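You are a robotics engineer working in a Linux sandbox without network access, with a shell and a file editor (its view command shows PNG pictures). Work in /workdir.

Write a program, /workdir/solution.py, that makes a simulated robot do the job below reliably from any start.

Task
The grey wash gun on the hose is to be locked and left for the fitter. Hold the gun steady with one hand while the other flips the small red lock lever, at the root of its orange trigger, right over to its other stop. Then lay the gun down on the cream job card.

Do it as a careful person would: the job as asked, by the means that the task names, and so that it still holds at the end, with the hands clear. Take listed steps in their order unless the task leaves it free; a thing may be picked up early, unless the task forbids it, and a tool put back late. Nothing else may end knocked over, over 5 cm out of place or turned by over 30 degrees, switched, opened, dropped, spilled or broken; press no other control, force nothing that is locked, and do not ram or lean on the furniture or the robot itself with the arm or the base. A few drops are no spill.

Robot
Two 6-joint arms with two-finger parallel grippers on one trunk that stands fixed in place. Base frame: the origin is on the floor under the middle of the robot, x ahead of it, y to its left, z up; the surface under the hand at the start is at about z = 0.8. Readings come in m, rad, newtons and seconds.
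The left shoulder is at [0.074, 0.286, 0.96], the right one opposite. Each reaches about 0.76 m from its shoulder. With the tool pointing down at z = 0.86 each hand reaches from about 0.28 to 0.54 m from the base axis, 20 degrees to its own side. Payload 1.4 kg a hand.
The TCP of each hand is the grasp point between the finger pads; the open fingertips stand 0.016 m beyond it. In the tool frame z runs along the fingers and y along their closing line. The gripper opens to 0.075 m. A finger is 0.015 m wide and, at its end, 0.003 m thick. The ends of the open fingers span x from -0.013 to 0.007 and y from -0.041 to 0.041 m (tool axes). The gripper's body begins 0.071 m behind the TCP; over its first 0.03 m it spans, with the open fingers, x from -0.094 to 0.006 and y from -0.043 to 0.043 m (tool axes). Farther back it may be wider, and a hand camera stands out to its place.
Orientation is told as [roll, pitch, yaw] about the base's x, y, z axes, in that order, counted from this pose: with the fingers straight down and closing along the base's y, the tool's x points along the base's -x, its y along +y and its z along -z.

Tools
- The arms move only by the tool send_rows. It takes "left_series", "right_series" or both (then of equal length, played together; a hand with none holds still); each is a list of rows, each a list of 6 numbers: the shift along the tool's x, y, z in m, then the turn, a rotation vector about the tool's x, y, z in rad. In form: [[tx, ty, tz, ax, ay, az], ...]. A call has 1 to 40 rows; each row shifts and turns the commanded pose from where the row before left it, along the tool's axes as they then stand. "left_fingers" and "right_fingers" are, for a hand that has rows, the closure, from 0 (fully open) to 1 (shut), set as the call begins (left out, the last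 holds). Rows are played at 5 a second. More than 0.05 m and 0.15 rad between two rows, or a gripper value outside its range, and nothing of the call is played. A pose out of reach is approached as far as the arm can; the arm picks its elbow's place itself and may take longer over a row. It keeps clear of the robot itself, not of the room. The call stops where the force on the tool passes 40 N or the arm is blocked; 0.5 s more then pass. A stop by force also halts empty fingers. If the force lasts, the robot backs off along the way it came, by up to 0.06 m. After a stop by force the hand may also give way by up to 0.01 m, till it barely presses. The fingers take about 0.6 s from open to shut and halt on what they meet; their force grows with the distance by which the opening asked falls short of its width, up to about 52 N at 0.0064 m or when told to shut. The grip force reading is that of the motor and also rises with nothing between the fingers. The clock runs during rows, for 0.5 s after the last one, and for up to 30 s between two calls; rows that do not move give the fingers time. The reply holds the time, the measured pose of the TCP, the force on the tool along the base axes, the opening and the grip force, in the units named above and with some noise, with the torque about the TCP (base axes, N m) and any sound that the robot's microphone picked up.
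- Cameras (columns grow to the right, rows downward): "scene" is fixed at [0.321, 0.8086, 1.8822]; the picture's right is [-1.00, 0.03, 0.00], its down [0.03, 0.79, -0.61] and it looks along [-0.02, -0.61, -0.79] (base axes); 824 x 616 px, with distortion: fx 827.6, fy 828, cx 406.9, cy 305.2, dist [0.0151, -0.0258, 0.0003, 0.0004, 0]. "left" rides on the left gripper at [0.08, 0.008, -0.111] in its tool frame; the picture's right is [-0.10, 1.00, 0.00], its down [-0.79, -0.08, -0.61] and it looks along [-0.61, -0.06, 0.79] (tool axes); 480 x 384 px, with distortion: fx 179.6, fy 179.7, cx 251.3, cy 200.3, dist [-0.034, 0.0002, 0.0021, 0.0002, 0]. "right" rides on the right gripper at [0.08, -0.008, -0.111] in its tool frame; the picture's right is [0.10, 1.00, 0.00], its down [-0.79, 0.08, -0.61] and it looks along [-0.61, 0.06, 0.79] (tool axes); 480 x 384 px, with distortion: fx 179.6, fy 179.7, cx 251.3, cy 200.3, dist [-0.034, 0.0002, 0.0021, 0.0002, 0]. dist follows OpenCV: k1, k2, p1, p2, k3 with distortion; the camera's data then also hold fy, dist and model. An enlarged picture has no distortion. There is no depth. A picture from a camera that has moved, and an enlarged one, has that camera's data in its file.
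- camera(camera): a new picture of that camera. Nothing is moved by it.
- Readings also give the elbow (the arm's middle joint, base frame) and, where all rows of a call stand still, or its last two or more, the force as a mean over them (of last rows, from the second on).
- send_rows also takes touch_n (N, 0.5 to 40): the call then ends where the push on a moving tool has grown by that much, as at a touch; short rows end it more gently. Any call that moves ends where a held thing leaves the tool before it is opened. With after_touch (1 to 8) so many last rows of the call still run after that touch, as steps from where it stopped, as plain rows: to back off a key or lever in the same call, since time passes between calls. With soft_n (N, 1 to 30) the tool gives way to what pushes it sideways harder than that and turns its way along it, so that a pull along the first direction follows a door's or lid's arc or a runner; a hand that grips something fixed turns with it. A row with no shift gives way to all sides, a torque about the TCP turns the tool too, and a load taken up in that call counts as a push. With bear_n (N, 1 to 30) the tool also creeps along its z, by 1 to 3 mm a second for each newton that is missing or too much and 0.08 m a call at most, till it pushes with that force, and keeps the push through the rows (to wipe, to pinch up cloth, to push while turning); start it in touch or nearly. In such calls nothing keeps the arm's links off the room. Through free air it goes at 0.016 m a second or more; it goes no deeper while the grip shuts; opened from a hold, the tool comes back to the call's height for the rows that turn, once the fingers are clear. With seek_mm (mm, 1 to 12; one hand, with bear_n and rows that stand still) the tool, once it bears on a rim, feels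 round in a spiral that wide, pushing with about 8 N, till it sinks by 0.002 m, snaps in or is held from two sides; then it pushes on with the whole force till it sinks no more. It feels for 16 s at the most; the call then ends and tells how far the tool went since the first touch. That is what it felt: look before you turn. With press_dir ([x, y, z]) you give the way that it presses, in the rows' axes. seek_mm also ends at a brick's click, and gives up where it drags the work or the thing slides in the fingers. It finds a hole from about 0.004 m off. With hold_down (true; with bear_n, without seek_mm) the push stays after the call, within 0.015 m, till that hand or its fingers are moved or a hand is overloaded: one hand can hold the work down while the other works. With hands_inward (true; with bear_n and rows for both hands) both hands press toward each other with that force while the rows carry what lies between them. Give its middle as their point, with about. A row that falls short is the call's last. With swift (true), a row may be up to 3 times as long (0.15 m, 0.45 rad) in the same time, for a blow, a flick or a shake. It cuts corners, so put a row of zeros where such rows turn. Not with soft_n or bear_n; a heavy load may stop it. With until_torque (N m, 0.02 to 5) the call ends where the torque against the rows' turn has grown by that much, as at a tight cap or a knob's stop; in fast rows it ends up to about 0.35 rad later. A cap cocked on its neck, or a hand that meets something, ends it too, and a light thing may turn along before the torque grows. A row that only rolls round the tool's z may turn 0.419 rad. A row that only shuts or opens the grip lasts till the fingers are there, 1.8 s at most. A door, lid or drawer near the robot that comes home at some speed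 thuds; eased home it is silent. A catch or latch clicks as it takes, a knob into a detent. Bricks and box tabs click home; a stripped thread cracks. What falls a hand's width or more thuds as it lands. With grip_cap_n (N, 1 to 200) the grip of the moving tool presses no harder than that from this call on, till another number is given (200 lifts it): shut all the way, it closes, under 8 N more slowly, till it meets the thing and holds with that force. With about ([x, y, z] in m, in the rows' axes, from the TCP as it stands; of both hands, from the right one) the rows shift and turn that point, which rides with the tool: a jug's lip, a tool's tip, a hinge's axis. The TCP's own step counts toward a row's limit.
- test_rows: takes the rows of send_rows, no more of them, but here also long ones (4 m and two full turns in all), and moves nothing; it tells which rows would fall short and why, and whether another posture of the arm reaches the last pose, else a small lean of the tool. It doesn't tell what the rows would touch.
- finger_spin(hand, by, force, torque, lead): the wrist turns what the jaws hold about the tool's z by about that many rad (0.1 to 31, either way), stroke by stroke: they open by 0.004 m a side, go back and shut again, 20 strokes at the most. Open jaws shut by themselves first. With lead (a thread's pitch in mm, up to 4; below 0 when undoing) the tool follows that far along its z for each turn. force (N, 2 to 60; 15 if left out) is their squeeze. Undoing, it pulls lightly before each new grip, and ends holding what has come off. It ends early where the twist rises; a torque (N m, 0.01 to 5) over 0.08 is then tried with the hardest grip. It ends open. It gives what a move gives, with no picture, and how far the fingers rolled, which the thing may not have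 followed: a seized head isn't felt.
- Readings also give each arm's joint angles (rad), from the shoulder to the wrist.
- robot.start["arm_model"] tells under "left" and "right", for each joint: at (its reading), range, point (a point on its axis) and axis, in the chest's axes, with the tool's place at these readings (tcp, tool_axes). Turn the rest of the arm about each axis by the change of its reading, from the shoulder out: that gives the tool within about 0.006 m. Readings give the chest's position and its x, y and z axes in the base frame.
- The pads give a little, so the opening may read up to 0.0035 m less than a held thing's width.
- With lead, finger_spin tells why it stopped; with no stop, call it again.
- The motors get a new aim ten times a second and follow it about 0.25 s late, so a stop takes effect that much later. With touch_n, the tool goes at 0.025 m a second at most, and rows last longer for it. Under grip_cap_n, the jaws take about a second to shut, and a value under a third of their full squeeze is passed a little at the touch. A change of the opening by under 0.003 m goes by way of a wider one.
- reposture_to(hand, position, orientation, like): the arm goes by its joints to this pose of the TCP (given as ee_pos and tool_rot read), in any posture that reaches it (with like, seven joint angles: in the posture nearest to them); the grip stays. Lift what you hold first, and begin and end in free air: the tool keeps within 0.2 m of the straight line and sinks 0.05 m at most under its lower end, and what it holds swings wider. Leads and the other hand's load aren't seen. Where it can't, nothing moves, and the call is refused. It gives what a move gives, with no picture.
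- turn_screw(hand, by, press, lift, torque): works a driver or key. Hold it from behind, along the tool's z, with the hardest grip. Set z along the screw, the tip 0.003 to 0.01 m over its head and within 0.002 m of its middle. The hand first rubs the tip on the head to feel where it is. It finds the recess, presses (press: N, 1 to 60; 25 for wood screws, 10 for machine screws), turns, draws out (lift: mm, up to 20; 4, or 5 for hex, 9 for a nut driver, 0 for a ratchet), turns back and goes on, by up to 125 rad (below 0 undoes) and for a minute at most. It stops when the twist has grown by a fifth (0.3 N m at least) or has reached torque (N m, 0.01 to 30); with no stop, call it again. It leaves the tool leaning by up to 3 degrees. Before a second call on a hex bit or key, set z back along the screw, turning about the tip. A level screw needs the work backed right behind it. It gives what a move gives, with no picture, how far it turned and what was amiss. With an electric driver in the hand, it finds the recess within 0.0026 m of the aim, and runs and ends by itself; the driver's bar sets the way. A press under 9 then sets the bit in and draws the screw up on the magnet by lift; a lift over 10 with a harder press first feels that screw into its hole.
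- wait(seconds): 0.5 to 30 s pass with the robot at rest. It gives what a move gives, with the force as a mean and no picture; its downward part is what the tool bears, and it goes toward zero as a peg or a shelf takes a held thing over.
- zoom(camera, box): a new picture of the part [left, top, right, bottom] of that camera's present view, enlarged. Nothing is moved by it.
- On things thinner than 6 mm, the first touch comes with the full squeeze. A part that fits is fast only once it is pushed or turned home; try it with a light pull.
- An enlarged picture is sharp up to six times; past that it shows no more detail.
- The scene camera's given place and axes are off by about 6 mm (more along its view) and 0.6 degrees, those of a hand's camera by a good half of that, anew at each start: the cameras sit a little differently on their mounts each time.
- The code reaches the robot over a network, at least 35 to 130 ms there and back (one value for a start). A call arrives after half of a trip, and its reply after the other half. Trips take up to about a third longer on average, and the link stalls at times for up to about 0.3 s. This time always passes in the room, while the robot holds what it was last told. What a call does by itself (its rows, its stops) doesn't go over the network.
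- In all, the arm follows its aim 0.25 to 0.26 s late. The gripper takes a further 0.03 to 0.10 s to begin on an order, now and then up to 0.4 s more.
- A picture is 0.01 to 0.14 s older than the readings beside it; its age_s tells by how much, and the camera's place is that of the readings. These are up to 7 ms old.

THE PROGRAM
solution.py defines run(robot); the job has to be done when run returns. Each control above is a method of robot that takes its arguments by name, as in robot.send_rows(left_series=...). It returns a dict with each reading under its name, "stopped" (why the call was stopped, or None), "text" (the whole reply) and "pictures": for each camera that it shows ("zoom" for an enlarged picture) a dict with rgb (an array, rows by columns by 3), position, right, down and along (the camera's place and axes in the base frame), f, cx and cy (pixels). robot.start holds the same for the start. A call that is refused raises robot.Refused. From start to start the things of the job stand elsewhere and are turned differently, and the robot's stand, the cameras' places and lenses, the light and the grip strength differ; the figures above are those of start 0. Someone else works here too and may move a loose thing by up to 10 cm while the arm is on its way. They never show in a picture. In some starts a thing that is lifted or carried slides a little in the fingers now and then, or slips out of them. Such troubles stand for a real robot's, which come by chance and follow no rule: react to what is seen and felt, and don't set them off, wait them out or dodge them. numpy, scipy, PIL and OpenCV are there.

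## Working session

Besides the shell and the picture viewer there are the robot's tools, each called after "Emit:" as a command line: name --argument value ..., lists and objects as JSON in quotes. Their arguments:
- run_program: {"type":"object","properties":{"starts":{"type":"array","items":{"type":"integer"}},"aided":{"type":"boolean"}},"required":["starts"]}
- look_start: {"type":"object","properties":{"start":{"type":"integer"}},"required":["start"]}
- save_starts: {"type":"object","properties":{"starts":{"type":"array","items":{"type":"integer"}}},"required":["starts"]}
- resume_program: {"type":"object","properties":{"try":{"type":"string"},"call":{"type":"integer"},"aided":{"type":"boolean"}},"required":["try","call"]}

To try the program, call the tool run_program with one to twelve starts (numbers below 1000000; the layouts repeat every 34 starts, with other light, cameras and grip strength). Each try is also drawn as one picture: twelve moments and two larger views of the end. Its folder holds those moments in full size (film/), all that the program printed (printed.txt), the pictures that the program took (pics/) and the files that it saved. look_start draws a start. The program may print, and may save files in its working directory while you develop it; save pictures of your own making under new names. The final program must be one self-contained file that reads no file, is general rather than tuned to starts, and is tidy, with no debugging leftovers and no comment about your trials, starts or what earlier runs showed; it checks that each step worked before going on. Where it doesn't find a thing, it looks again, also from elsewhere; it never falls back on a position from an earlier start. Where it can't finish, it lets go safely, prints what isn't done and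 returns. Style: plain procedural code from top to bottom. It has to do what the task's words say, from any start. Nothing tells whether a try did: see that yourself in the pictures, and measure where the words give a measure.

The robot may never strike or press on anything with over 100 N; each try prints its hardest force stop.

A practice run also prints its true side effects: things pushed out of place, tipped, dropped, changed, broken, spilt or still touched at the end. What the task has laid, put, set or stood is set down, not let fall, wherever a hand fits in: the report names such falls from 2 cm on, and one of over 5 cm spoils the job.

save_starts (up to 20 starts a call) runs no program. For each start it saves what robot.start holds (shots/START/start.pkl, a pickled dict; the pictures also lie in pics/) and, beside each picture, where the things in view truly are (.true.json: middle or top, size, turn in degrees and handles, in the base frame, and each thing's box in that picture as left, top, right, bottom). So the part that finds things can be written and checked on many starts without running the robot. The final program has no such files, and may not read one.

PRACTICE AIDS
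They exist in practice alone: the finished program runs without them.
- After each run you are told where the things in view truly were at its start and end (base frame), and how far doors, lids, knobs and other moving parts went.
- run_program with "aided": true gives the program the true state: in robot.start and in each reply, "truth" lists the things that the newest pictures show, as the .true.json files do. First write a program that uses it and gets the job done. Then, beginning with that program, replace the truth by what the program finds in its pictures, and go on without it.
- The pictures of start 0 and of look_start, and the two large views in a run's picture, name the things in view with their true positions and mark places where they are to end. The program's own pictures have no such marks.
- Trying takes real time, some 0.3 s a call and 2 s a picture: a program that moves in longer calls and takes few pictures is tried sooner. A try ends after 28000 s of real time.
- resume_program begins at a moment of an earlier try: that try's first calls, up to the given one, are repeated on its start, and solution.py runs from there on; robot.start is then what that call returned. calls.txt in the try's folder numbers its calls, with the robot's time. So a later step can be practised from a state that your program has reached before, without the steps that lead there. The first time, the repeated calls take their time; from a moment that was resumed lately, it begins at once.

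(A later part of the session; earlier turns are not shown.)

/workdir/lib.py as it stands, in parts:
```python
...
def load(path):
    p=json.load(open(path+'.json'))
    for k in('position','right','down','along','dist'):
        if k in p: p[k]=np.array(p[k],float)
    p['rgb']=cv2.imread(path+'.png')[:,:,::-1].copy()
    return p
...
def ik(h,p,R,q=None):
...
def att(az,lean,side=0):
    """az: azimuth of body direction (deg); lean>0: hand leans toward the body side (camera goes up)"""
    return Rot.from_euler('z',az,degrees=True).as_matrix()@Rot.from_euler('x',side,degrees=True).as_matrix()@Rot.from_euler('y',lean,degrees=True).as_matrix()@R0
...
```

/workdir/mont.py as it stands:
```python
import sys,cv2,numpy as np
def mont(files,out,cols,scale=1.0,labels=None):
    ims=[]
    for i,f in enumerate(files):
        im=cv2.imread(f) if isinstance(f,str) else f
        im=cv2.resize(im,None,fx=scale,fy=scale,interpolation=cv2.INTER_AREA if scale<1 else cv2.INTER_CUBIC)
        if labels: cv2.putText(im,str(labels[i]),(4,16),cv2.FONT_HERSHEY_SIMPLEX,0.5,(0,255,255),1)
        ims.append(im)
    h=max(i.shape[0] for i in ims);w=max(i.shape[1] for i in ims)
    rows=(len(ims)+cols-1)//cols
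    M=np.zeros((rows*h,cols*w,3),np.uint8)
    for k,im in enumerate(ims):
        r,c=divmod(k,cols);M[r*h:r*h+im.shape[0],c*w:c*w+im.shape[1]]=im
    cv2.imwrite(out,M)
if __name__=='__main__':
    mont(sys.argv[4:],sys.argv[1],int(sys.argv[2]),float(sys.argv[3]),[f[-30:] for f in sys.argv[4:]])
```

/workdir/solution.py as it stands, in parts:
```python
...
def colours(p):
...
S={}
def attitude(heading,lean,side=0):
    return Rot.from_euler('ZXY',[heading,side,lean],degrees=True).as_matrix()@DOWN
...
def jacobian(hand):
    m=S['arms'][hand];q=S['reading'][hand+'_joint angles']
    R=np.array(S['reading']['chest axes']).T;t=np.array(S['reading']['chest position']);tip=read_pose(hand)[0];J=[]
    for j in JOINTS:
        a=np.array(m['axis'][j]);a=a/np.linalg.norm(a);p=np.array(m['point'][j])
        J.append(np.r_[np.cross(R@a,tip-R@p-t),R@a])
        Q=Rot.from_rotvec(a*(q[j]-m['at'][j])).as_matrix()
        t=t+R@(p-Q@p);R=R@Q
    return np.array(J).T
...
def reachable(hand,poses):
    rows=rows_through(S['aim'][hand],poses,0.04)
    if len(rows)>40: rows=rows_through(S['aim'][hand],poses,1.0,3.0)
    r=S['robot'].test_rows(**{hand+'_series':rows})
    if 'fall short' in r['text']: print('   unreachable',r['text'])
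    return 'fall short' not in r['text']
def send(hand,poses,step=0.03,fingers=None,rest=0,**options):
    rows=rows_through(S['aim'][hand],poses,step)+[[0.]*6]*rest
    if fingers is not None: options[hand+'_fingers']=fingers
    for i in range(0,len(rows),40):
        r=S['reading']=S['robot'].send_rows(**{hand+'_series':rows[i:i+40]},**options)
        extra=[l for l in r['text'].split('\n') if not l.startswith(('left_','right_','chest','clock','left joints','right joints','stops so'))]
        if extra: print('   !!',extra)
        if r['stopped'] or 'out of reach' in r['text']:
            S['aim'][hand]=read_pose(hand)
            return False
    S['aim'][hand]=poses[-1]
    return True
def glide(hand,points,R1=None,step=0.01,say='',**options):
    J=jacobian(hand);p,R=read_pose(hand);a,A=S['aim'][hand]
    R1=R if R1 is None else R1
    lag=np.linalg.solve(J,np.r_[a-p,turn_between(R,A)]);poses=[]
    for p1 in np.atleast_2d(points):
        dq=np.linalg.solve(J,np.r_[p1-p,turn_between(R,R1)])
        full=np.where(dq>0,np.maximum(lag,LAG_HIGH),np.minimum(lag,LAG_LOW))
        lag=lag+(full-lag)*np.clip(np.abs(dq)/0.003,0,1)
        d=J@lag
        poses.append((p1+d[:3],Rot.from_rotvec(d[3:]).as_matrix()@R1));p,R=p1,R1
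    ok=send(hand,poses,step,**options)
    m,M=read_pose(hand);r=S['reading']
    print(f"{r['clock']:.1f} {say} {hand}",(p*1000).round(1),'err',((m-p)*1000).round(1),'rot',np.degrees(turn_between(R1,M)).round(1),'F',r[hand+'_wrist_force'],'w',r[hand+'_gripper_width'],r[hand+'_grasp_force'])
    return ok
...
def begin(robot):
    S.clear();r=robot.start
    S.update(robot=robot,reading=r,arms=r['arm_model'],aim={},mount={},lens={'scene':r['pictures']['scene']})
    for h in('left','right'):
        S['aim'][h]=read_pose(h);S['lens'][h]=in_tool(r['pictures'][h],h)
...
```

```bash
cd /workdir && cat > t.py <<'E'
from lib import *
np.set_printoptions(precision=2,suppress=True,linewidth=170)
for s in range(34):
    r=pickle.load(open(f'shots/{s}/start.pkl','rb'))
    T={t['name']:t for t in json.load(open(f'shots/{s}/pics/000_scene.true.json'))['things']}
    print(s,np.array(r['left_ee_pos']),np.array(r['left_tool_rot']),np.array(r['right_ee_pos']),np.array(r['right_tool_rot']),T.get('trigger lock',{}).get('pivot'),T['job card']['centre'][:2],np.array(r['pictures']['scene']['position']))
TIP=np.array([0,0,0.015])
def mar(h,tip,R):
    q,e,m=ik(h,np.array(tip)-R@TIP,R)
    return f'{m.min():.2f}j{m.argmin()}' if e<1e-3 else ' --   '
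for name,h,R,z,xs,ys in(('right flip','right',att(-85,18,15),0.806,(.29,.32,.35,.385,.42),(-.28,-.2,-.16,-.1,-.06,-.03)),('right flip high','right',att(-85,18,15),0.87,(.29,.32,.35,.385,.42),(-.28,-.2,-.16,-.1,-.06,-.03)),('right ready','right',att(-85,18,15),0.94,(.26,.29,.32),(-.32,-.28,-.24,-.2)),
    ('left tail','left',att(-100,-35),0.875,(.3,.35,.4,.45,.5,.55,.6),(-.2,-.16,-.11,-.06,0,.1)),('left tail low','left',att(-100,-35),0.806,(.3,.35,.4,.45,.5,.55,.6),(-.2,-.16,-.11,-.06,0,.1)),
    ('right grip','right',att(-8,-30),0.875,(.35,.45,.55,.6,.64),(-.25,-.15,-.05,0.05,0.15))):
    print(name,ys)
    for x in xs: print(x,[mar(h,[x,y,z],R) for y in ys])
E
export OMP_NUM_THREADS=1; python3 t.py
```

```text
0 [0.27 0.05 0.98] [-0.01  0.   -0.  ] [ 0.34 -0.2   0.98] [-0.   -0.01 -0.  ] [0.399, -0.169, 0.812] [0.381, 0.298] [0.32 0.81 1.88]
1 [0.3  0.14 0.98] [-0.01  0.   -0.  ] [ 0.25 -0.47  1.  ] [-0.01  0.    0.  ] [0.499, -0.119, 0.812] [0.483, 0.361] [0.76 0.57 1.61]
2 [0.27 0.06 0.98] [-0.01  0.   -0.  ] [ 0.29 -0.17  1.02] [0.01 0.   0.  ] [0.449, -0.119, 0.812] [0.505, 0.274] [0.96 0.09 1.55]
3 [0.27 0.04 0.98] [-0.   -0.01 -0.  ] [ 0.28 -0.18  1.01] [ 0.01  0.   -0.  ] [0.449, -0.119, 0.812] [0.45, 0.095] [ 0.97 -0.15  1.44]
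4 [0.32 0.11 0.98] [-0.01 -0.   -0.  ] [ 0.34 -0.25  1.  ] [0.01 0.   0.  ] [0.449, -0.119, 0.812] [0.414, 0.137] [0.78 0.21 1.57]
5 [0.3  0.14 0.98] [-0.01  0.   -0.  ] [ 0.3  -0.14  0.98] [ 0.01 -0.    0.  ] [0.399, -0.069, 0.812] [0.464, 0.201] [0.8  0.21 1.56]
6 [0.26 0.08 0.98] [ 0.01  0.   -0.  ] [ 0.28 -0.18  1.01] [ 0.01 -0.01 -0.  ] [0.449, -0.119, 0.812] [0.488, 0.093] [ 0.87 -0.07  1.55]
7 [0.26 0.07 0.98] [-0.01  0.   -0.  ] [ 0.34 -0.2   0.98] [0.01 0.   0.  ] [0.449, -0.169, 0.812] [0.481, 0.179] [ 1.03 -0.13  1.44]
8 [0.26 0.08 0.98] [-0.01  0.   -0.  ] [ 0.29 -0.16  1.  ] [ 0.01 -0.   -0.  ] [0.449, -0.119, 0.812] [0.385, 0.273] [1.   0.04 1.49]
9 [0.27 0.04 0.98] [-0.   -0.01 -0.  ] [ 0.3  -0.15  0.98] [0.01 0.   0.  ] [0.399, -0.119, 0.812] [0.453, 0.138] [0.9  0.08 1.48]
10 [0.27 0.05 0.98] [ 0.   -0.01 -0.01] [ 0.3  -0.25  0.98] [ 0.01 -0.   -0.  ] [0.449, -0.169, 0.812] [0.482, 0.222] [0.67 0.43 1.6 ]
11 [0.26 0.08 0.98] [ 0.01 -0.01 -0.  ] [ 0.33 -0.21  0.98] [ 0.01 -0.01 -0.  ] [0.449, -0.119, 0.812] [0.454, 0.051] [1.03 0.03 1.34]
12 [0.3  0.14 1.02] [-0.01  0.   -0.  ] [ 0.27 -0.46  0.98] [-0.01  0.   -0.  ] [0.449, -0.069, 0.812] [0.491, 0.353] [1.07 0.35 1.43]
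13 [0.27 0.05 0.98] [ 0.   -0.01 -0.  ] [ 0.31 -0.25  1.01] [ 0.01 -0.    0.  ] [0.399, -0.119, 0.812] [0.393, 0.121] [ 0.83 -0.01  1.54]
14 [0.29 0.17 0.98] [ 0.01 -0.01  0.  ] [ 0.3  -0.14  0.98] [ 0. -0.  0.] [0.399, -0.069, 0.812] [0.471, 0.339] [0.77 0.51 1.55]
15 [0.27 0.02 0.98] [-0.   -0.01 -0.01] [ 0.31 -0.3   0.98] [0.01 0.   0.01] [0.449, -0.169, 0.812] [0.502, 0.016] [ 1.01 -0.07  1.36]
16 [0.27 0.06 0.98] [-0.01  0.   -0.  ] [ 0.28 -0.18  1.02] [ 0.01  0.   -0.  ] [0.449, -0.119, 0.812] [0.416, 0.19] [ 1.03 -0.09  1.4 ]
17 [0.31 0.12 0.98] [-0.01  0.   -0.  ] [ 0.29 -0.16  1.  ] [ 0.01 -0.    0.  ] [0.449, -0.069, 0.812] [0.417, 0.156] [1.06 0.11 1.32]
18 [0.26 0.08 1.02] [-0.    0.01  0.  ] [ 0.3  -0.14  1.  ] [-0.01  0.01  0.  ] [0.399, -0.069, 0.812] [0.386, 0.2] [0.9  0.06 1.5 ]
19 [0.26 0.07 0.98] [ 0. -0. -0.] [ 0.24 -0.49  0.98] [-0.01 -0.02 -0.  ] [0.399, -0.119, 0.812] [0.359, 0.196] [1.01 0.21 1.38]
20 [0.27 0.03 0.98] [ 0.01 -0.   -0.01] [ 0.36 -0.25  0.98] [ 0.01 -0.01  0.  ] [0.399, -0.169, 0.812] [0.404, 0.164] [ 0.86 -0.1   1.56]
21 [0.31 0.12 0.98] [ 0.    0.01 -0.  ] [ 0.3  -0.15  0.98] [ 0.01 -0.    0.  ] [0.449, -0.069, 0.812] [0.404, 0.234] [0.88 0.22 1.56]
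22 [0.31 0.12 0.98] [-0.01 -0.   -0.  ] [ 0.24 -0.49  1.  ] [-0.01  0.   -0.01] [0.499, -0.119, 0.812] [0.547, 0.149] [ 0.13 -0.64  1.58]
23 [0.26 0.07 0.98] [ 0.   -0.01 -0.  ] [ 0.34 -0.2   0.98] [0.01 0.   0.  ] [0.449, -0.119, 0.812] [0.431, 0.226] [ 0.99 -0.1   1.46]
24 [0.32 0.11 0.98] [0.02 0.01 0.  ] [ 0.3  -0.15  1.01] [0.01 0.   0.  ] [0.499, -0.119, 0.812] [0.525, 0.271] [1.09 0.06 1.46]
25 [0.27 0.05 0.98] [ 0.   -0.01 -0.  ] [ 0.33 -0.22  0.98] [ 0.01 -0.   -0.  ] [0.449, -0.169, 0.812] [0.46, 0.202] [ 0.91 -0.19  1.56]
26 [0.26 0.08 0.98] [-0.01  0.   -0.  ] [ 0.28 -0.18  1.01] [ 0.01 -0.    0.  ] [0.449, -0.119, 0.812] [0.5, 0.153] [0.93 0.17 1.5 ]
27 [0.26 0.08 0.98] [ 0.   -0.01 -0.01] [ 0.24 -0.48  0.98] [-0.02 -0.01 -0.  ] [0.399, -0.119, 0.812] [0.323, 0.288] [1.   0.5  1.84]
28 [0.3  0.15 0.98] [-0.    0.01 -0.  ] [ 0.3  -0.14  0.98] [ 0.01 -0.01  0.  ] [0.399, -0.069, 0.812] [0.459, 0.203] [0.93 0.53 1.8 ]
29 [0.27 0.03 0.98] [ 0.   -0.01 -0.01] [ 0.32 -0.3   1.03] [ 0.01 -0.01  0.01] [0.399, -0.169, 0.812] [0.468, 0.017] [0.79 0.03 1.53]
30 [0.27 0.06 0.98] [ 0.   -0.01 -0.01] [ 0.3  -0.14  1.01] [0.01 0.   0.  ] [0.399, -0.119, 0.812] [0.36, 0.339] [1.03 0.22 1.43]
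31 [0.27 0.01 0.98] [ 0.   -0.01 -0.01] [ 0.32 -0.3   0.98] [0.01 0.01 0.  ] [0.449, -0.169, 0.812] [0.395, 0.025] [0.97 0.1  1.39]
32 [0.26 0.08 1.03] [-0.01  0.   -0.  ] [ 0.34 -0.2   0.98] [0.01 0.   0.  ] [0.449, -0.119, 0.812] [0.384, 0.081] [1.02 0.07 1.36]
33 [0.32 0.1  0.98] [-0.01 -0.   -0.  ] [ 0.31 -0.12  0.98] [ 0.01 -0.    0.  ] [0.449, -0.069, 0.812] [0.461, 0.164] [0.38 0.94 1.57]
right flip (-0.28, -0.2, -0.16, -0.1, -0.06, -0.03)
0.29 ['0.47j2', '0.37j2', '0.36j2', '0.12j5', ' --   ', ' --   ']
0.32 ['0.58j2', '0.48j2', '0.41j5', '0.17j5', '0.04j5', ' --   ']
0.35 ['0.69j2', '0.58j5', '0.43j5', '0.21j5', '0.09j5', '0.01j5']
0.385 ['0.83j2', '0.58j5', '0.44j5', '0.25j5', '0.14j5', '0.06j5']
0.42 ['0.83j5', '0.58j5', '0.46j5', '0.28j5', '0.18j5', '0.11j5']
right flip high (-0.28, -0.2, -0.16, -0.1, -0.06, -0.03)
0.29 ['0.60j2', '0.51j2', '0.38j5', '0.12j5', ' --   ', ' --   ']
0.32 ['0.70j2', '0.58j5', '0.41j5', '0.17j5', '0.04j5', ' --   ']
0.35 ['0.81j2', '0.58j5', '0.43j5', '0.21j5', '0.09j5', '0.01j5']
0.385 ['0.84j3', '0.58j5', '0.44j5', '0.25j5', '0.14j5', '0.06j5']
0.42 ['0.82j3', '0.58j5', '0.46j5', '0.28j5', '0.18j5', '0.11j5']
right ready (-0.32, -0.28, -0.24, -0.2)
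0.26 ['0.39j3', '0.43j3', '0.49j3', '0.55j3']
0.29 ['0.44j3', '0.49j3', '0.55j3', '0.58j5']
0.32 ['0.47j3', '0.53j3', '0.59j3', '0.58j5']
left tail (-0.2, -0.16, -0.11, -0.06, 0, 0.1)
0.3 ['0.79j3', '0.88j3', '0.95j3', '0.98j3', '0.97j3', '0.83j3']
0.35 ['0.61j3', '0.74j3', '0.83j3', '0.87j3', '0.86j3', '0.75j3']
0.4 [' --   ', '0.53j3', '0.67j3', '0.73j3', '0.74j3', '0.65j3']
0.45 [' --   ', ' --   ', '0.40j3', '0.54j3', '0.58j3', '0.53j3']
0.5 [' --   ', ' --   ', ' --   ', ' --   ', '0.34j3', '0.35j3']
0.55 [' --   ', ' --   ', ' --   ', ' --   ', ' --   ', ' --   ']
0.6 [' --   ', ' --   ', ' --   ', ' --   ', ' --   ', ' --   ']
left tail low (-0.2, -0.16, -0.11, -0.06, 0, 0.1)
0.3 ['1.02j3', '1.11j3', '1.11j4', '1.08j4', '0.96j2', '0.75j2']
0.35 ['0.86j3', '0.97j3', '1.05j3', '1.04j4', '1.00j4', '0.78j5']
0.4 ['0.37j2', '0.78j3', '0.90j3', '0.95j3', '0.97j3', '0.72j5']
0.45 [' --   ', ' --   ', '0.68j3', '0.77j3', '0.81j3', '0.67j5']
0.5 [' --   ', ' --   ', ' --   ', '0.48j3', '0.59j3', '0.58j3']
0.55 [' --   ', ' --   ', ' --   ', ' --   ', ' --   ', '0.31j3']
0.6 [' --   ', ' --   ', ' --   ', ' --   ', ' --   ', ' --   ']
right grip (-0.25, -0.15, -0.05, 0.05, 0.15)
0.35 ['0.67j2', '0.85j2', '0.89j3', '0.67j3', '0.23j3']
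0.45 ['1.05j2', '1.02j3', '0.85j3', '0.58j3', ' --   ']
0.55 ['0.97j3', '0.87j3', '0.65j3', ' --   ', ' --   ']
0.6 ['0.83j3', '0.70j3', ' --   ', ' --   ', ' --   ']
0.64 ['0.64j3', ' --   ', ' --   ', ' --   ', ' --   ']
```

```bash
cd /workdir && cat > main.py <<'E'
"""Lock the wash gun and lay it on the job card.

The left hand holds the gun by its tail while the shut right fingers push the red lever to its
stop. The left hand then takes the gun by the grip and lays it on the card. The arms are soft and
their readings are off, so every close move is steered by fitting a model of the gun to the picture
of the hand's own camera.
"""
import cv2
import numpy as np
from scipy import fft, ndimage
from scipy.spatial import ConvexHull
from scipy.spatial.transform import Rotation

BENCH = 0.8
GUN_LEVEL = BENCH + 0.012

# The gun's frame (mm): origin on the lever's pivot at half thickness, x down the grip, y toward
# the tail, z up. Each part is a convex solid, mirrored in z. Parts with no colour only hide others.
GUN_PARTS = {
    'lever': ('red', [(5.1, 2.2, 4.7), (-1.4, -4.2, 7.0), (13.3, -23.3, 5.0), (16.3, -15.8, 4.9)]),
    'trigger': ('orange', [(16.2, -2.6, 3.3), (17.1, -12.5, 3.4), (56.3, -32.9, 3.4), (56.2, -25.4, 3.0)]),
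    'tail': ('black', [(1.7, 67, 3), (8.4, 64.6, 2.3), (10.2, 54.5, 2.2), (-10.6, 49.3, 6.4), (-1.7, 65.1, 6.9),
                       (1.3, 64.6, 8.3), (7.1, 60.1, 6.7), (-3.7, 59.9, 8.7), (9.6, 48.8, 9), (-6, 42.6, 10.9),
                       (3, 48, 12), (8, 36, 11.5)]),
    'back': ('black', [(9.9, 49.5, 7.1), (37.5, 47.2, 5.7), (54.8, 41.8, 2.7), (71.3, 28.7, 4), (11, 45.3, 12.1),
                       (37.3, 42.3, 12.1), (52.4, 36.4, 8.6), (62.5, 25.3, 6.7), (14.4, 35.1, 9.5), (40, 30, 10),
                       (62.2, 18.1, 4.5)]),
    'head': ('', [(-1, 30, 13), (-10, 16, 13), (-5, 2, 13), (6, 12, 13), (24, 13, 13), (24, 34, 13), (0, 35, 11),
                  (24, 37, 11)]),
    'grip': ('', [(24, 13, 13), (24, 34, 13), (44, 32, 13), (64, 25, 13), (64, 5, 13), (24, 37, 11), (44, 35, 11),
                  (22, 5, 5), (54, -1, 5)]),
    'neck': ('', [(-3, 42, 9), (-11, 44, 3), (-16, 20, 7), (0, 20, 10), (3, 36, 10)]),
}
# Round parts of the barrel: x, y and radius at either end.
GUN_TUBES = {
    'sleeve': ('black', [(-15.6, -12.7, 11.5), (-21.5, -39.0, 11.2)]),
    'collar': ('', [(-12.9, -0.9, 10.8), (-16.2, -15.3, 10.8)]),
    'nozzle': ('', [(-20.9, -36.4, 10.5), (-23.9, -49.5, 10.5)]),
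}
GUN_CORNERS = np.array([(-28, -45, 0), (-10, 66, 0), (10, 66, 0), (70, 30, 0), (58, -33, 0)]) / 1000
GUN_MIDDLE = np.array([40, 0, 0]) / 1000
LEVER_TRAVEL = np.radians(30)

# One finger of the shut gripper in the tool's frame (mm), and the point that is steered.
FINGER_PARTS = {
    'tip': [(6.2, 0, 15), (6.2, 1.6, 15), (-5.4, 0, 14.7), (-6, 1.8, 15), (6.5, 0, -12), (7, 6.1, -12.4),
            (-30.4, 1.1, -12), (-33, 6.5, -12)],
    'root': [(6.5, 0, -12), (7, 6.1, -12.4), (-30.4, 1.1, -12), (-33, 6.5, -12), (6.5, 2, -50), (7.2, 23, -53),
             (-59.6, 1.4, -55), (-79.4, 26.7, -47)],
}
TIP = np.array([0, 0, 0.015])
FULL_OPENING = 0.075
DOWN = np.diag([-1.0, 1.0, -1.0])

# The card's print as boxes (mm from its middle, along and across the lines) with their ink cover.
CARD_PRINT = [(-54, -19, 20, 32, 0.5), (-12, 30, 20, 32, 0.5), (37, 54, 20, 32, 0.4), (-54, 0, 6, 13, 0.4),
              (9, 54, 6, 13, 0.4), (-16, 16, -6, 2, 0.4), (-61, 61, 17, 18, 0.5), (-61, 61, 34, 35, 0.5),
              (-61, 61, -35, -34, 0.5), (-61, -60, -35, 35, 0.5), (60, 61, -35, 35, 0.5)]
CELL = 0.0025

# How far each joint trails its command (rad) when it last turned down or up.
JOINTS = [0, 1, 3, 4, 5, 6]
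LAG_DOWN = np.array([-3, -11, -10, -4, -7, -5]) / 1000
LAG_UP = np.array([3, 11, 5, 8, 7, 4]) / 1000

# Poses of a hand in the gun's frame: fingertip (mm), attitude (degrees), opening and held width (m).
ON_TAIL = dict(tip=(1, 60, -6), entry=(1, 67, -6), attitude=(-100, -35, 0), opening=0.038, width=(0.011, 0.025))
ON_GRIP = dict(tip=(43, 25.7, -6), entry=(43, 25.7, -6), attitude=(-8, -30, 0), opening=0.057, width=(0.036, 0.051))
AT_LEVER = dict(entry=(3, -31, -6), attitude=(-85, 18, 15), opening=0.0)
LEVER_PATH = [(9, -25.5, -6), (13.5, -21, -6), (16, -17, -6)]

# Where each hand waits and turns, in front of its shoulder and clear of the cabinet door.
REST = {'left': np.array([0.30, 0.16, 0.95]), 'right': np.array([0.27, -0.27, 0.95])}

state = {}


# ---------------------------------------------------------------- geometry

def mm(values):
    return np.array(values, float) / 1000


def about_z(angle):
    return Rotation.from_euler('z', angle).as_matrix()


def turn_between(first, second):
    return Rotation.from_matrix(second @ first.T).as_rotvec()


def attitude(heading, lean, side):
    """Tool axes: the gripper's body points to heading and the hand leans that way and sideways."""
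    return Rotation.from_euler('ZXY', [heading, side, lean], degrees=True).as_matrix() @ DOWN


def frame_of(pose):
    """A pose is x, y, z, two tilts and the yaw; that of the gun ends with the lever's angle."""
    return pose[:3], Rotation.from_rotvec([pose[3], pose[4], 0]).as_matrix() @ about_z(pose[5])


def lying_flat(gun):
    return np.r_[gun[:2], GUN_LEVEL, 0, 0, gun[5:]]


def gun_point(gun, points):
    origin, axes = frame_of(gun)
    return origin + points @ axes.T


def placed(pose, parts):
    origin, axes = frame_of(pose)
    return {name: (colour, corners @ axes.T + origin) for name, (colour, corners) in parts.items()}


def gun_shape(gun):
    parts = {name: (colour, np.vstack([mm(half), mm(half) * [1, 1, -1]]))
             for name, (colour, half) in GUN_PARTS.items()}
    parts['lever'] = ('red', parts['lever'][1] @ about_z(gun[6]).T)
    around = np.arange(16) * np.pi / 8
    for name, (colour, ends) in GUN_TUBES.items():
        ends = mm(ends)
        way = (ends[1, :2] - ends[0, :2]) / np.linalg.norm(ends[1, :2] - ends[0, :2])
        ring = np.c_[-way[1] * np.cos(around), way[0] * np.cos(around), np.sin(around)]
        parts[name] = (colour, np.vstack([[x, y, 0] + radius * ring for x, y, radius in ends]))
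    return placed(gun, parts)


def finger_shape(mount, width):
    return placed(mount, {(name, side): ('black', (mm(corners) + [0, width / 2, 0]) * [1, side, 1])
                          for name, corners in FINGER_PARTS.items() for side in (1, -1)})


def project(picture, points):
    ray = np.asarray(points, float) - picture['position']
    depth = np.maximum(ray @ picture['along'], 1e-3)
    x, y = ray @ picture['right'] / depth, ray @ picture['down'] / depth
    if 'dist' in picture:
        k1, k2, p1, p2, k3 = picture['dist']
        r = np.minimum(x * x + y * y, 6)
        radial = 1 + k1 * r + k2 * r ** 2 + k3 * r ** 3
        x, y = (x * radial + 2 * p1 * x * y + p2 * (r + 2 * x * x),
                y * radial + p1 * (r + 2 * y * y) + 2 * p2 * x * y)
    return np.stack([picture['cx'] + picture['f'] * x, picture['cy'] + picture.get('fy', picture['f']) * y], -1)


def on_level(picture, pixel, z):
    lens = np.array([[picture['f'], 0, picture['cx']], [0, picture.get('fy', picture['f']), picture['cy']], [0, 0, 1]])
    distortion = np.array(picture.get('dist', np.zeros(5)), float)
    x, y = cv2.undistortPoints(np.array([[pixel]], float), lens, distortion)[0, 0]
    ray = picture['along'] + x * picture['right'] + y * picture['down']
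    return picture['position'] + ray * (z - picture['position'][2]) / ray[2]


def seen_from(picture, origin, axes):
    """The same picture with its camera told in another frame."""
    moved = dict(picture, position=axes.T @ (picture['position'] - origin))
    for key in ('right', 'down', 'along'):
        moved[key] = axes.T @ picture[key]
    return moved


# ---------------------------------------------------------------- pictures

def ramp(value, zero, one):
    return np.clip((value - zero) / (one - zero), 0, 1)


def blur(image, sigma):
    return cv2.GaussianBlur(image, (0, 0), sigma)


def colour_maps(picture):
    image = blur(picture['rgb'].astype(np.float32), 0.8)
    grey = image.mean(2)
    white = np.median(image[grey >= np.percentile(grey, 60)], axis=0)
    r, g, b = np.moveaxis(image / np.maximum(white, 1), 2, 0)
    vivid = ramp((r - b) / (r + b + 0.12), 0.15, 0.4)
    hue = (g - b) / np.maximum(r - b, 0.02)
    return {'red': vivid * ramp(hue, 0.27, 0.13),
            'orange': vivid * ramp(hue, 0.15, 0.29) * ramp(hue, 0.8, 0.65),
            'black': ramp(np.maximum(r, g), 0.55, 0.15) * (1 - vivid)}


def hidden(eye, points, faces):
    """Which of the points lie behind the convex solid with these faces."""
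    at_eye = faces[:, :3] @ eye + faces[:, 3]
    slope = (points - eye) @ faces[:, :3].T
    cut = -at_eye / np.where(np.abs(slope) < 1e-12, 1e-12, slope)
    return np.where(slope < 0, cut, 0).max(1) < np.minimum(np.where(slope > 0, cut, 1).min(1), 0.995)


def outlines(picture, parts, screens):
    """Visible points on the outline of each coloured part, as weights of the part's corners."""
    eye, size = picture['position'], np.array(picture['rgb'].shape[1::-1])
    faces = {name: ConvexHull(corners).equations for name, (_, corners) in parts.items()}
    screens = [ConvexHull(corners).equations for corners in screens]
    found = []
    for name, (colour, corners) in parts.items():
        if not colour or ((corners - eye) @ picture['along']).min() < 0.01:
            continue
        pixels = project(picture, corners)
        first = ConvexHull(pixels).vertices
        second = np.roll(first, -1)
        counts = np.minimum(np.linalg.norm(pixels[second] - pixels[first], axis=1) / 4 + 0.5, 150).astype(int)
        share = np.concatenate([(np.arange(n) + 0.5) / max(n, 1) for n in counts])[:, None]
        first, second = np.repeat(first, counts), np.repeat(second, counts)
        mix = np.eye(len(corners))[first] * (1 - share) + np.eye(len(corners))[second] * share
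        points, along = mix @ corners, pixels[second] - pixels[first]
        at, normal = project(picture, points), along[:, ::-1] * [1, -1] / np.linalg.norm(along, axis=1)[:, None]
        visible = (at > 4).all(1) & (at < size - 5).all(1)
        for other, (other_colour, _) in parts.items():
            if other != name:
                visible &= ~hidden(eye, points + (points - eye) * (other_colour == colour), faces[other])
        for screen in screens:
            visible &= ~hidden(eye, points, screen)
        if visible.any():
            found.append(dict(name=name, colour=colour, mix=mix[visible], at=at[visible], normal=normal[visible]))
    return found


def nearest_edges(maps, line, reach):
    """For each outline point, where its colour ends across the outline, and how clearly."""
    steps = np.arange(-reach - 4, reach + 4.01, 0.5)
    probes = line['at'][:, None] + steps[None, :, None] * line['normal'][:, None]
    profile = ndimage.map_coordinates(maps[line['colour']], [probes[..., 1], probes[..., 0]], order=1, mode='nearest')
    fall = -5 * ndimage.gaussian_filter1d(profile, 2.0, axis=1, order=1)
    best = (fall * np.exp(-0.5 * (steps / reach) ** 2) * (np.abs(steps) <= reach)).argmax(1)
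    return line['at'] + steps[best, None] * line['normal'], ramp(fall[np.arange(len(best)), best], 0.1, 0.35)


def fit_shape(picture, maps, shape, pose, prior, spread, screens=()):
    """Move the pose till the shape's outlines lie on edges. Gives it and each part's matches."""
    for reach in (24, 16, 12, 8, 6, 4, 3, 3):
        lines = outlines(picture, shape(pose), screens)
        if not lines:
            return pose, {}
        edges, clarity = map(np.concatenate, zip(*[nearest_edges(maps, line, reach) for line in lines]))
        normals = np.vstack([line['normal'] for line in lines])
        misses = []
        for nudge in np.vstack([np.zeros(len(pose)), 1e-5 * np.eye(len(pose))]):
            parts = shape(pose + nudge)
            points = np.vstack([line['mix'] @ parts[line['name']][1] for line in lines])
            misses.append(((project(picture, points) - edges) * normals).sum(1))
        miss, slope = misses[0], (np.array(misses[1:]) - misses[0]).T / 1e-5
        step = np.zeros(len(pose))
        for _ in range(4):
            weight = clarity / (1 + (3 * (miss + slope @ step) / reach) ** 2) / reach ** 2
            step = -np.linalg.solve(slope.T @ (weight[:, None] * slope) + np.diag(1 / spread ** 2),
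                                    slope.T @ (weight * miss) + (pose - prior) / spread ** 2)
        pose = pose + step
    matches = np.split(clarity * (np.abs(miss + slope @ step) < 2.5), np.cumsum([len(line['at']) for line in lines]))
    return pose, {line['name']: match for line, match in zip(lines, matches)}


def slide_onto_gun(picture, maps, gun, screens):
    """Shift the guess across the picture to where its outlines enclose the right colours."""
    shifts = np.arange(-120, 121, 3)
    score = np.zeros((len(shifts), len(shifts)))
    for line in outlines(picture, gun_shape(gun), screens):
        colour = blur(maps[line['colour']], 3) * (1 if line['colour'] == 'black' else 2)
        for sign in (1, -1):
            at = line['at'] - sign * 4 * line['normal']
            columns = np.clip(at[:, 0, None, None] + shifts[None, None, :], 0, colour.shape[1] - 1).astype(int)
            rows = np.clip(at[:, 1, None, None] + shifts[None, :, None], 0, colour.shape[0] - 1).astype(int)
            score += sign * colour[rows, columns].sum(0)
    down, right = shifts[list(np.unravel_index(score.argmax(), score.shape))]
    scale = (gun[:3] - picture['position']) @ picture['along'] / picture['f']
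    return np.r_[gun[:3] + scale * (right * picture['right'] + down * picture['down']), gun[3:]]


def spot_gun(picture):
    """A rough pose from a red and an orange patch of the right sizes, side by side, or None."""
    maps, patches = colour_maps(picture), {}
    for colour in ('red', 'orange'):
        _, _, stats, middles = cv2.connectedComponentsWithStats((maps[colour] > 0.5).astype(np.uint8))
        patches[colour] = [(on_level(picture, middle, GUN_LEVEL), area)
                           for middle, area in zip(middles[1:], stats[1:, 4]) if area >= 4]
    best, gun = 14, None
    for lever, red in patches['red']:
        pixel = (np.linalg.norm(lever - picture['position']) / picture['f']) ** 2
        for trigger, orange in patches['orange']:
            cost = (((np.linalg.norm(trigger - lever) - 0.028) / 0.008) ** 2
                    + (np.log(red * pixel / 250e-6) / 0.6) ** 2 + (np.log(orange * pixel / 380e-6) / 0.6) ** 2)
            if cost < best and 0.15 < lever[0] < 0.8 and abs(lever[1]) < 0.7:
                yaw = np.arctan2(trigger[1] - lever[1], trigger[0] - lever[0]) + 0.33 + 0.3 * state['lever']
                origin = lever - about_z(yaw + state['lever']) @ mm((8, -9, 0))
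                best, gun = cost, np.r_[origin, 0, 0, yaw, state['lever']]
    return gun


def card_pattern(yaw):
    sheet = np.zeros((165, 165, 2), np.float32)
    sheet[82 - 68:82 + 68, 82 - 43:82 + 43, 1] = 1
    for u0, u1, v0, v1, cover in CARD_PRINT:
        sheet[82 + u0:82 + u1, 82 + v0:82 + v1, 0] = cover
    sheet = cv2.warpAffine(sheet, cv2.getRotationMatrix2D((82, 82), np.degrees(yaw), 1), (165, 165))
    sheet = cv2.resize(sheet, (66, 66), interpolation=cv2.INTER_AREA)
    return blur(sheet[..., 0], 0.8), sheet[..., 1]


def match_card(picture, low, high, level, screens=()):
    """The best match of the card's print on a level between two corners: its score and middle."""
    nx, ny = np.round((np.array(high) - low) / CELL).astype(int)
    xs, ys = low[0] + (np.arange(2 * nx) - 0.5) * CELL / 2, low[1] + (np.arange(2 * ny) - 0.5) * CELL / 2
    points = np.stack(np.broadcast_arrays(xs[:, None], ys[None, :], level), -1)
    pixels = project(picture, points).astype(np.float32)
    image = picture['rgb'].astype(np.float32)
    for corners in screens:
        cv2.fillConvexPoly(image, cv2.convexHull(project(picture, corners).round().astype(np.int32)), (0, 0, 0))
    top = cv2.resize(cv2.remap(image, pixels[..., 0], pixels[..., 1], cv2.INTER_LINEAR), (ny, nx),
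                     interpolation=cv2.INTER_AREA)
    grey = top.mean(2)
    best = 0.0, None
    if not grey.any():
        return best

    # Dark things and streaks longer than the card (rails, edges) are left out of the comparison.
    ink = np.clip(1 - grey / np.maximum(cv2.morphologyEx(grey, cv2.MORPH_CLOSE, np.ones((5, 5))), 1), 0, 0.5)
    dark = blur(grey, 1.5) < 0.52 * np.percentile(grey[grey > 0], 75)
    marked = ndimage.binary_dilation(blur(ink, 1) > 0.08, np.ones((3, 1))) | dark
    clear = cv2.erode((~dark & ~ndimage.binary_opening(marked, np.ones((1, 65)))).astype(np.float32), np.ones((5, 5)))
    ink = blur(ink * clear, 0.7) * clear
    yellow = np.log((top[..., 0] + top[..., 1] + 2) / (2 * top[..., 2] + 2)) * clear
    cream = blur(yellow, 7) / (blur(clear, 7) + 1e-4) - blur(yellow, 28) / (blur(clear, 28) + 1e-4)

    size = [fft.next_fast_len(n + 34, True) for n in grey.shape]
    spectra = fft.rfft2(np.array([clear, ink, ink * ink]), size)
    for yaw in np.radians(np.arange(0, 360, 6)):
        pattern, area = card_pattern(yaw)
        kernels = fft.rfft2(np.array([area, pattern * area, pattern ** 2 * area])[:, ::-1, ::-1], size)
        sums = fft.irfft2(spectra[[0, 1, 2, 0, 0, 1]] * kernels[[0, 0, 0, 1, 2, 1]], size)
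        count, i, ii, t, tt, it = sums[:, 33:33 + nx, 33:33 + ny]
        count, shown = np.maximum(count, 1), np.clip(t / (pattern * area).sum(), 0, 1)
        spread = np.maximum(ii - i * i / count + count * 0.015 ** 2, 1e-6) * np.maximum(tt - t * t / count, 1e-3)
        score = (it - i * t / count) / np.sqrt(spread) * shown ** 0.35 * (shown > 0.25)
        score *= 0.85 + 0.15 * ramp(cream, 0, 0.02)
        cell = np.unravel_index(score.argmax(), score.shape)
        if score[cell] > best[0]:
            best = float(score[cell]), low + (np.array(cell) + 0.5) * CELL
    return best


# ---------------------------------------------------------------- moving

def read_pose(hand):
    """The fingertip's place and the tool's axes, as the motors tell them."""
    axes = Rotation.from_euler('xyz', state['reading'][hand + '_tool_rot']).as_matrix() @ DOWN
    return np.array(state['reading'][hand + '_ee_pos']) + axes @ TIP, axes


def tool_frame(hand):
    tip, axes = read_pose(hand)
    return tip - axes @ TIP, axes


def opening(hand):
    return state['reading'][hand + '_gripper_width']


def jacobian(hand):
    model, angles = state['robot'].start['arm_model'][hand], state['reading'][hand + '_joint angles']
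    origin, axes = np.array(state['reading']['chest position']), np.array(state['reading']['chest axes']).T
    tip, columns = read_pose(hand)[0], []
    for j in JOINTS:
        axis, point = np.array(model['axis'][j]) / np.linalg.norm(model['axis'][j]), np.array(model['point'][j])
        columns.append(np.r_[np.cross(axes @ axis, tip - axes @ point - origin), axes @ axis])
        turn = Rotation.from_rotvec(axis * (angles[j] - model['at'][j])).as_matrix()
        origin, axes = origin + axes @ (point - turn @ point), axes @ turn
    return np.array(columns).T


def rows_through(hand, poses, step, turn=0.12):
    """Rows that take the commanded fingertip through the poses in straight lines."""
    rows, (tip, axes) = [], state['aim'][hand]
    for next_tip, next_axes in poses:
        spin = Rotation.from_matrix(axes.T @ next_axes).as_rotvec()
        n = max(1, int(np.ceil(max(np.linalg.norm(next_tip - tip) / step, np.linalg.norm(spin) / turn))))
        for i in range(n):
            before, after = (axes @ Rotation.from_rotvec(spin * k / n).as_matrix() for k in (i, i + 1))
            rows.append(np.r_[before.T @ ((next_tip - tip) / n - (after - before) @ TIP), spin / n].tolist())
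        tip, axes = next_tip, next_axes
    return rows


def reachable(hand, poses):
    reply = state['robot'].test_rows(**{hand + '_series': rows_through(hand, poses, 0.06, 0.25)[:40]})
    return 'fall short' not in reply['text']


def send(hand, poses, step=0.03, width=None, pause=0):
    """Play the rows through the poses. False if the arm was stopped on the way."""
    rows = rows_through(hand, poses, step) + [[0.0] * 6] * pause
    fingers = {} if width is None else {hand + '_fingers': float(np.clip(1 - width / FULL_OPENING, 0, 1))}
    for first in range(0, len(rows), 40):
        reply = state['reading'] = state['robot'].send_rows(**{hand + '_series': rows[first:first + 40]}, **fingers)
        if reply['stopped'] or 'out of reach' in reply['text']:
            state['aim'][hand] = read_pose(hand)
            return False
    state['aim'][hand] = poses[-1]
    return True


def set_fingers(hand, width):
    return send(hand, [state['aim'][hand]], width=width, pause=4)


def glide(hand, tips, axes=None, step=0.01):
    """Bring the read fingertip through these places, leading each joint by its friction."""
    jac, (tip, now), (aim, aim_axes) = jacobian(hand), read_pose(hand), state['aim'][hand]
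    axes = now if axes is None else axes
    lag, poses = np.linalg.solve(jac, np.r_[aim - tip, turn_between(now, aim_axes)]), []
    for next_tip in np.atleast_2d(tips):
        turns = np.linalg.solve(jac, np.r_[next_tip - tip, turn_between(now, axes)])
        full = np.where(turns > 0, np.maximum(lag, LAG_UP), np.minimum(lag, LAG_DOWN))
        lag = lag + (full - lag) * np.clip(np.abs(turns) / 0.003, 0, 1)
        lead = jac @ lag
        poses.append((next_tip + lead[:3], Rotation.from_rotvec(lead[3:]).as_matrix() @ axes))
        tip, now = next_tip, axes
    return send(hand, poses, step)


def rise(hand, height=0.075):
    """Take the fingertips straight up till they are this high over the bench."""
    tip, axes = read_pose(hand)
    if tip[2] < BENCH + height - 0.005:
        send(hand, [(np.r_[tip[:2], BENCH + height], axes)], step=0.012)


def go_to_rest(hand, axes=None):
    rise(hand)
    now = state['aim'][hand][1]
    tip = read_pose(hand)[0]
    over = np.r_[(tip[:2] + 2 * REST[hand][:2]) / 3, max(tip[2], 0.9)]
    if not send(hand, [(over, now), (REST[hand], now), (REST[hand], now if axes is None else axes)]):
        send(hand, [(REST[hand], state['aim'][hand][1] if axes is None else axes)])


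# ---------------------------------------------------------------- looking

def camera_of(name):
    if name == 'scene':
        return state['lens'][name]
    origin, axes = tool_frame(name)
    return seen_from(state['lens'][name], -axes.T @ origin, axes.T)


def whole_view(name):
    return state['robot'].camera(camera=name)['pictures'][name]


def close_view(name, points, margin):
    """An enlarged picture that holds the points with this margin (m) around them."""
    camera = camera_of(name)
    pixels, size = project(camera, points), np.array(camera['rgb'].shape[1::-1])
    margin *= camera['f'] / np.linalg.norm(points.mean(0) - camera['position'])
    half = np.clip((np.ptp(pixels, axis=0) / 2 / size).max() + margin / size[0], 1 / 12, 1 / 2) * size
    middle = np.clip((pixels.min(0) + pixels.max(0)) / 2, half, size - half)
    box = [int(edge) for edge in np.r_[middle - half, middle + half]]
    return state['robot'].zoom(camera=name, box=box)['pictures']['zoom']


def find_mount(hand):
    """Where the fingers truly are for this hand's camera, which sits a little off its given place."""
    origin, axes = tool_frame(hand)
    width = opening(hand)
    tips = np.array([(0.006, side * 0.04, z) for side in (1, -1) for z in (0.015, -0.012)]) @ axes.T + origin
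    picture = seen_from(close_view(hand, tips, 0.012), origin, axes)
    return fit_shape(picture, colour_maps(picture), lambda mount: finger_shape(mount, width), np.zeros(6),
                     np.zeros(6), np.array([0.003] * 3 + [0.006] * 3))[0]


def finger_screens(name):
    if name == 'scene':
        return []
    origin, axes = tool_frame(name)
    grow = mm([(x, y, z) for x in (-1.2, 1.2) for y in (-1.2, 1.2) for z in (-1.2, 1.2)])
    return [(corners[:, None] + grow).reshape(-1, 3) @ axes.T + origin
            for _, corners in finger_shape(state['mount'][name], opening(name)).values()]


def tip_on_gun(hand, gun):
    """The true fingertip and tool axes in the frame of the gun as this hand's camera saw it."""
    origin, axes = tool_frame(hand)
    shift, turn = frame_of(state['mount'][hand])
    pivot, gun_axes = frame_of(gun)
    return gun_axes.T @ (origin + axes @ (shift + turn @ TIP) - pivot), gun_axes.T @ axes @ turn


def fit_gun(name, guess, margin=0.02, lever_spread=0.002):
    """The gun's pose near a guess, from an enlarged picture of this camera, or None."""
    picture = close_view(name, gun_point(guess, GUN_CORNERS), margin)
    maps, screens = colour_maps(picture), finger_screens(name)
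    spread = (0.03, 0.03, 0.006, 0.02, 0.02, 0.3) if name == 'scene' else (0.02, 0.02, 0.012, 0.06, 0.06, 0.15)
    guess = slide_onto_gun(picture, maps, guess, screens)
    prior = np.r_[guess[:3], 0, 0, guess[5:]] if state['holding'].get(name) else lying_flat(guess)
    gun, matches = fit_shape(picture, maps, gun_shape, guess, prior, np.r_[spread, lever_spread], screens)
    telling = np.concatenate([matches.get(part, []) for part in ('lever', 'trigger', 'sleeve')])
    return gun if len(telling) >= 30 and telling.mean() > 0.45 else None


def see_gun(name, guess=None):
    """The gun as this camera sees it, near the guess or else anywhere in its view, or None."""
    gun = None if guess is None else fit_gun(name, guess)
    if gun is None:
        guess = spot_gun(whole_view(name))
        gun = None if guess is None else fit_gun(name, guess)
    return gun


def lookouts():
    """Names one camera after another, moving the free hands to other places in between."""
    yield from ('scene', 'left', 'right')
    for hand, tip in (('left', (0.30, 0.30, 0.97)), ('right', (0.27, -0.30, 0.97)), ('left', (0.36, 0.12, 0.95)),
                      ('left', (0.40, 0.36, 0.95)), ('right', (0.33, -0.16, 0.95))):
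        go_to_rest(hand, attitude(0, -10, 0))
        send(hand, [(np.array(tip), attitude(0, -10, 0))])
        yield from ('scene', hand)
        go_to_rest(hand)


def find_gun():
    for name in lookouts():
        gun = see_gun(name)
        if gun is not None:
            camera = camera_of(name)
            return lying_flat(np.r_[on_level(camera, project(camera, gun[:3]), GUN_LEVEL), gun[3:]])
    raise RuntimeError('the wash gun was not found')


def see_card(name):
    score, middle = match_card(whole_view(name), np.array([0.15, -0.35]), (0.72, 0.65), BENCH, finger_screens(name))
    return middle if score > 0.66 else None


def find_card():
    for name in lookouts():
        card = see_card(name)
        if card is not None:
            return card
    raise RuntimeError('the job card was not found')


# ---------------------------------------------------------------- handling the gun

def pose_over(gun, hold, height):
    return gun_point(gun, mm(hold['entry']) * [1, 1, 0] + [0, 0, height]), about_z(gun[5]) @ attitude(*hold['attitude'])


def can_take(hand, gun, hold):
    """Whether the hand reaches this hold with something to spare."""
    tip, axes = pose_over(gun, hold, 0.06)
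    outward = tip - REST[hand]
    spare = 0.02 * outward * [1, 1, 0] / np.linalg.norm(outward)
    return reachable(hand, [(REST[hand], axes), (tip + spare, axes), (tip + spare - [0, 0, 0.06], axes)])


def steer(hand, gun, points, hold, step=0.01):
    """Glide the true fingertip through points (mm) of the gun, which this hand has just seen."""
    (tip, axes), (true_tip, true_axes), yaw = read_pose(hand), tip_on_gun(hand, gun), about_z(gun[5])
    return glide(hand, tip + (mm(points) - true_tip) @ yaw.T,
                 yaw @ attitude(*hold['attitude']) @ true_axes.T @ yaw.T @ axes, step)


def line_up(hand, gun, hold):
    """Bring the fingertips just over the hold's entry. Gives the gun as seen from there, or None."""
    over = np.r_[hold['entry'][:2], 27]
    rise(hand)
    for _ in range(3):
        if not can_reach_from_here(hand, gun, hold) or not send(hand, [pose_over(gun, hold, 0.06)], width=hold['opening']):
            return None
        seen = see_gun(hand, gun)
        if seen is None:
            return None
        if np.linalg.norm(seen[:2] - gun[:2]) < 0.04 and abs(seen[5] - gun[5]) < 0.25:
            break
        gun = lying_flat(seen)
    for _ in range(5):
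        if not steer(hand, seen, over, hold):
            return None
        seen = fit_gun(hand, seen)
        if seen is None:
            return None
        miss = tip_on_gun(hand, seen)[0] - mm(over)
        if np.linalg.norm(miss[:2]) < 0.002 and abs(miss[2]) < 0.004:
            return seen
    return seen if np.linalg.norm(miss[:2]) < 0.0035 else None


def can_reach_from_here(hand, gun, hold):
    target = pose_over(gun, hold, 0.06)
    if not reachable(hand, [target]):
        go_to_rest(hand, target[1])
    return reachable(hand, [target])


def lower_between(hand, gun, hold):
    """Lower the fingertips into the narrow place at the hold's entry, checking on the way."""
    for height, tolerance in ((10, 0.003), (hold['entry'][2], 0.004)):
        point = np.r_[hold['entry'][:2], height]
        for _ in range(3):
            if not steer(hand, gun, point, hold, 0.006):
                return None
            gun = fit_gun(hand, gun, 0.008)
            if gun is None:
                return None
            if np.abs(tip_on_gun(hand, gun)[0] - mm(point)).max() < tolerance:
                break
        else:
            return None
    return gun


def still_holds(hand):
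    hold = state['holding'].get(hand)
    return hold is not None and hold['width'][0] < opening(hand) < hold['width'][1]


def take(hand, gun, hold):
    """Close the hand on the gun. Gives the gun as the hand last saw it, or None."""
    gun = line_up(hand, gun, hold)
    if gun is not None and hold is ON_GRIP:
        gun = lower_between(hand, gun, hold)
    elif gun is not None and not steer(hand, gun, [hold['entry'], hold['tip']], hold, 0.006):
        gun = None
    if gun is None:
        rise(hand)
        return None
    state['holding'][hand] = hold
    state['taken at'][hand] = read_pose(hand)[0]
    set_fingers(hand, 0)
    if still_holds(hand):
        return gun
    let_go(hand)
    return None


def let_go(hand):
    """Lower what the hand holds to the bench, open and rise."""
    hold = state['holding'].get(hand)
    if hold is not None:
        tip, level = read_pose(hand)[0], state['taken at'][hand][2]
        if still_holds(hand) and tip[2] > level + 0.004:
            glide(hand, np.r_[tip[:2], level - 0.002], step=0.006)
        if opening(hand) > 0.005:
            set_fingers(hand, max(opening(hand) + 0.011, hold['opening'] - 0.004))
        del state['holding'][hand]
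        if hold is ON_TAIL:
            tip, axes = read_pose(hand)
            glide(hand, tip - 0.008 * axes[:, 2])
    rise(hand)


def carry(hand, shift):
    """Lift the held gun a little and take it level by this shift. False if it was lost."""
    tip, axes = read_pose(hand)
    level = state['taken at'][hand][2] + 0.028
    return (glide(hand, np.r_[tip[:2], level], axes, 0.006) and still_holds(hand)
            and glide(hand, np.r_[tip[:2] + shift, level], axes, 0.012) and still_holds(hand))


def push_lever(gun):
    """Push the lever over with the shut right fingers. True if it is then seen at its stop."""
    gun = line_up('right', gun, AT_LEVER)
    if gun is not None:
        gun = lower_between('right', gun, AT_LEVER)
    if gun is None or not still_holds('left'):
        return False
    for point in LEVER_PATH + [np.add(LEVER_PATH[-1], (0.5, 1.5, 0))] * 2:
        before = gun[6]
        seen = fit_gun('right', gun, 0.008, 0.3) if steer('right', gun, point, AT_LEVER, 0.003) else None
        if seen is None:
            break
        gun = seen
        state['lever'] = np.clip(gun[6], 0, LEVER_TRAVEL)
        if gun[6] > 0.8 * LEVER_TRAVEL and gun[6] - before < np.radians(1):
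            break
    steer('right', gun, [(6, -31, -5), (6, -31, 27)], AT_LEVER, 0.006)
    gun = fit_gun('right', gun, 0.008, 0.3)
    if gun is None:
        return False
    state['lever'] = np.clip(gun[6], 0, LEVER_TRAVEL)
    return gun[6] > 0.8 * LEVER_TRAVEL


def working_place(first_seen, gun, card):
    """Where both hands reach the gun: short of the card, and nearer than it lay to the door."""
    x = np.clip(min(gun[0], first_seen[0] - 0.055), 0.335, 0.385)
    return np.array([x, min(np.clip(gun[1], -0.13, -0.085), max(card[1] - 0.15, -0.15))])


def lock_gun(first_seen, card):
    for _ in range(6):
        go_to_rest('right', attitude(*AT_LEVER['attitude']))
        gun = find_gun()
        place = working_place(first_seen, gun, card)
        if not can_take('left', gun, ON_TAIL):
            go_to_rest('left')
            go_to_rest('right', about_z(gun[5]) @ attitude(*ON_GRIP['attitude']))
            gun = take('right', gun, ON_GRIP)
            if gun is not None:
                carry('right', place - gun[:2])
                let_go('right')
            continue
        gun = take('left', gun, ON_TAIL)
        if gun is None:
            go_to_rest('left')
            continue
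        tip, axes = read_pose('left')
        shift = np.r_[place - gun[:2], 0]
        if np.linalg.norm(shift) > 0.015:
            glide('left', tip + shift, axes, 0.006)
            glide('left', tip + shift, axes, 0.006)
        gun = lying_flat(np.r_[gun[:3] + read_pose('left')[0] - tip, gun[3:]])
        locked = still_holds('left') and push_lever(gun)
        go_to_rest('right')
        let_go('left')
        if locked:
            state['lever'] = LEVER_TRAVEL
            return np.r_[gun[:6], LEVER_TRAVEL]
        go_to_rest('left')
    raise RuntimeError('the lock lever was not brought to its stop')


def lay_on_card(gun, card):
    for _ in range(6):
        seen = see_gun('scene', gun)
        gun = gun if seen is None else lying_flat(np.r_[on_level(camera_of('scene'), project(camera_of('scene'), seen[:3]), GUN_LEVEL), seen[3:]])
        held = take('left', gun, ON_GRIP)
        if held is not None:
            shift = card - gun_point(gun, GUN_MIDDLE)[:2]
            before = shift * max(0, 1 - 0.1 / np.linalg.norm(shift))
            t0 = read_pose('left')[0]
            if carry('left', before):
                explore(held, t0, card)
                if carry('left', t0[:2] + shift - read_pose('left')[0][:2]):
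                    explore(held, t0, card)
            let_go('left')
            explore(held, read_pose('left')[0], card, t0[:2] + shift - t0[:2])
        go_to_rest('left')
        gun = find_gun()
        explore_end(gun, card)
        if np.linalg.norm(gun_point(gun, GUN_MIDDLE)[:2] - card) < 0.025:
            return
    raise RuntimeError('the gun does not lie on the job card')


def run(robot):
    state.clear()
    state.update({'robot': robot, 'reading': robot.start, 'lever': 0.0, 'holding': {}, 'taken at': {},
                  'aim': {}, 'mount': {}, 'lens': {'scene': robot.start['pictures']['scene']}})
    for hand in ('left', 'right'):
        state['aim'][hand] = read_pose(hand)
        state['lens'][hand] = seen_from(robot.start['pictures'][hand], *tool_frame(hand))
        state['mount'][hand] = find_mount(hand)
    try:
        gun = find_gun()
        card = find_card()
        gun = lock_gun(gun, card)
        lay_on_card(gun, card)
    except (RuntimeError, robot.Refused) as trouble:
        print('Not done:', trouble)
        for hand in ('right', 'left'):
            let_go(hand)
E
cat > dbg.py <<'E'


# ================= debug wrappers (practice only)
import os
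np.set_printoptions(precision=1,suppress=True,linewidth=170)
D={'n':0,'last':{}}
def _truth():
    T={t['name']:t for t in D['last'].get('truth',[])}
    o=''
    if 'trigger lock' in T:
        l=T['trigger lock'];o+=f"T {np.array(l['pivot'])*1000} ax {l['axis'][:2]} lock {l['now']}"
        if 'wash gun trigger' in T:
            t=T['wash gun trigger'];o+=f" trig {t['now']}"
        if 'wash gun' in T:
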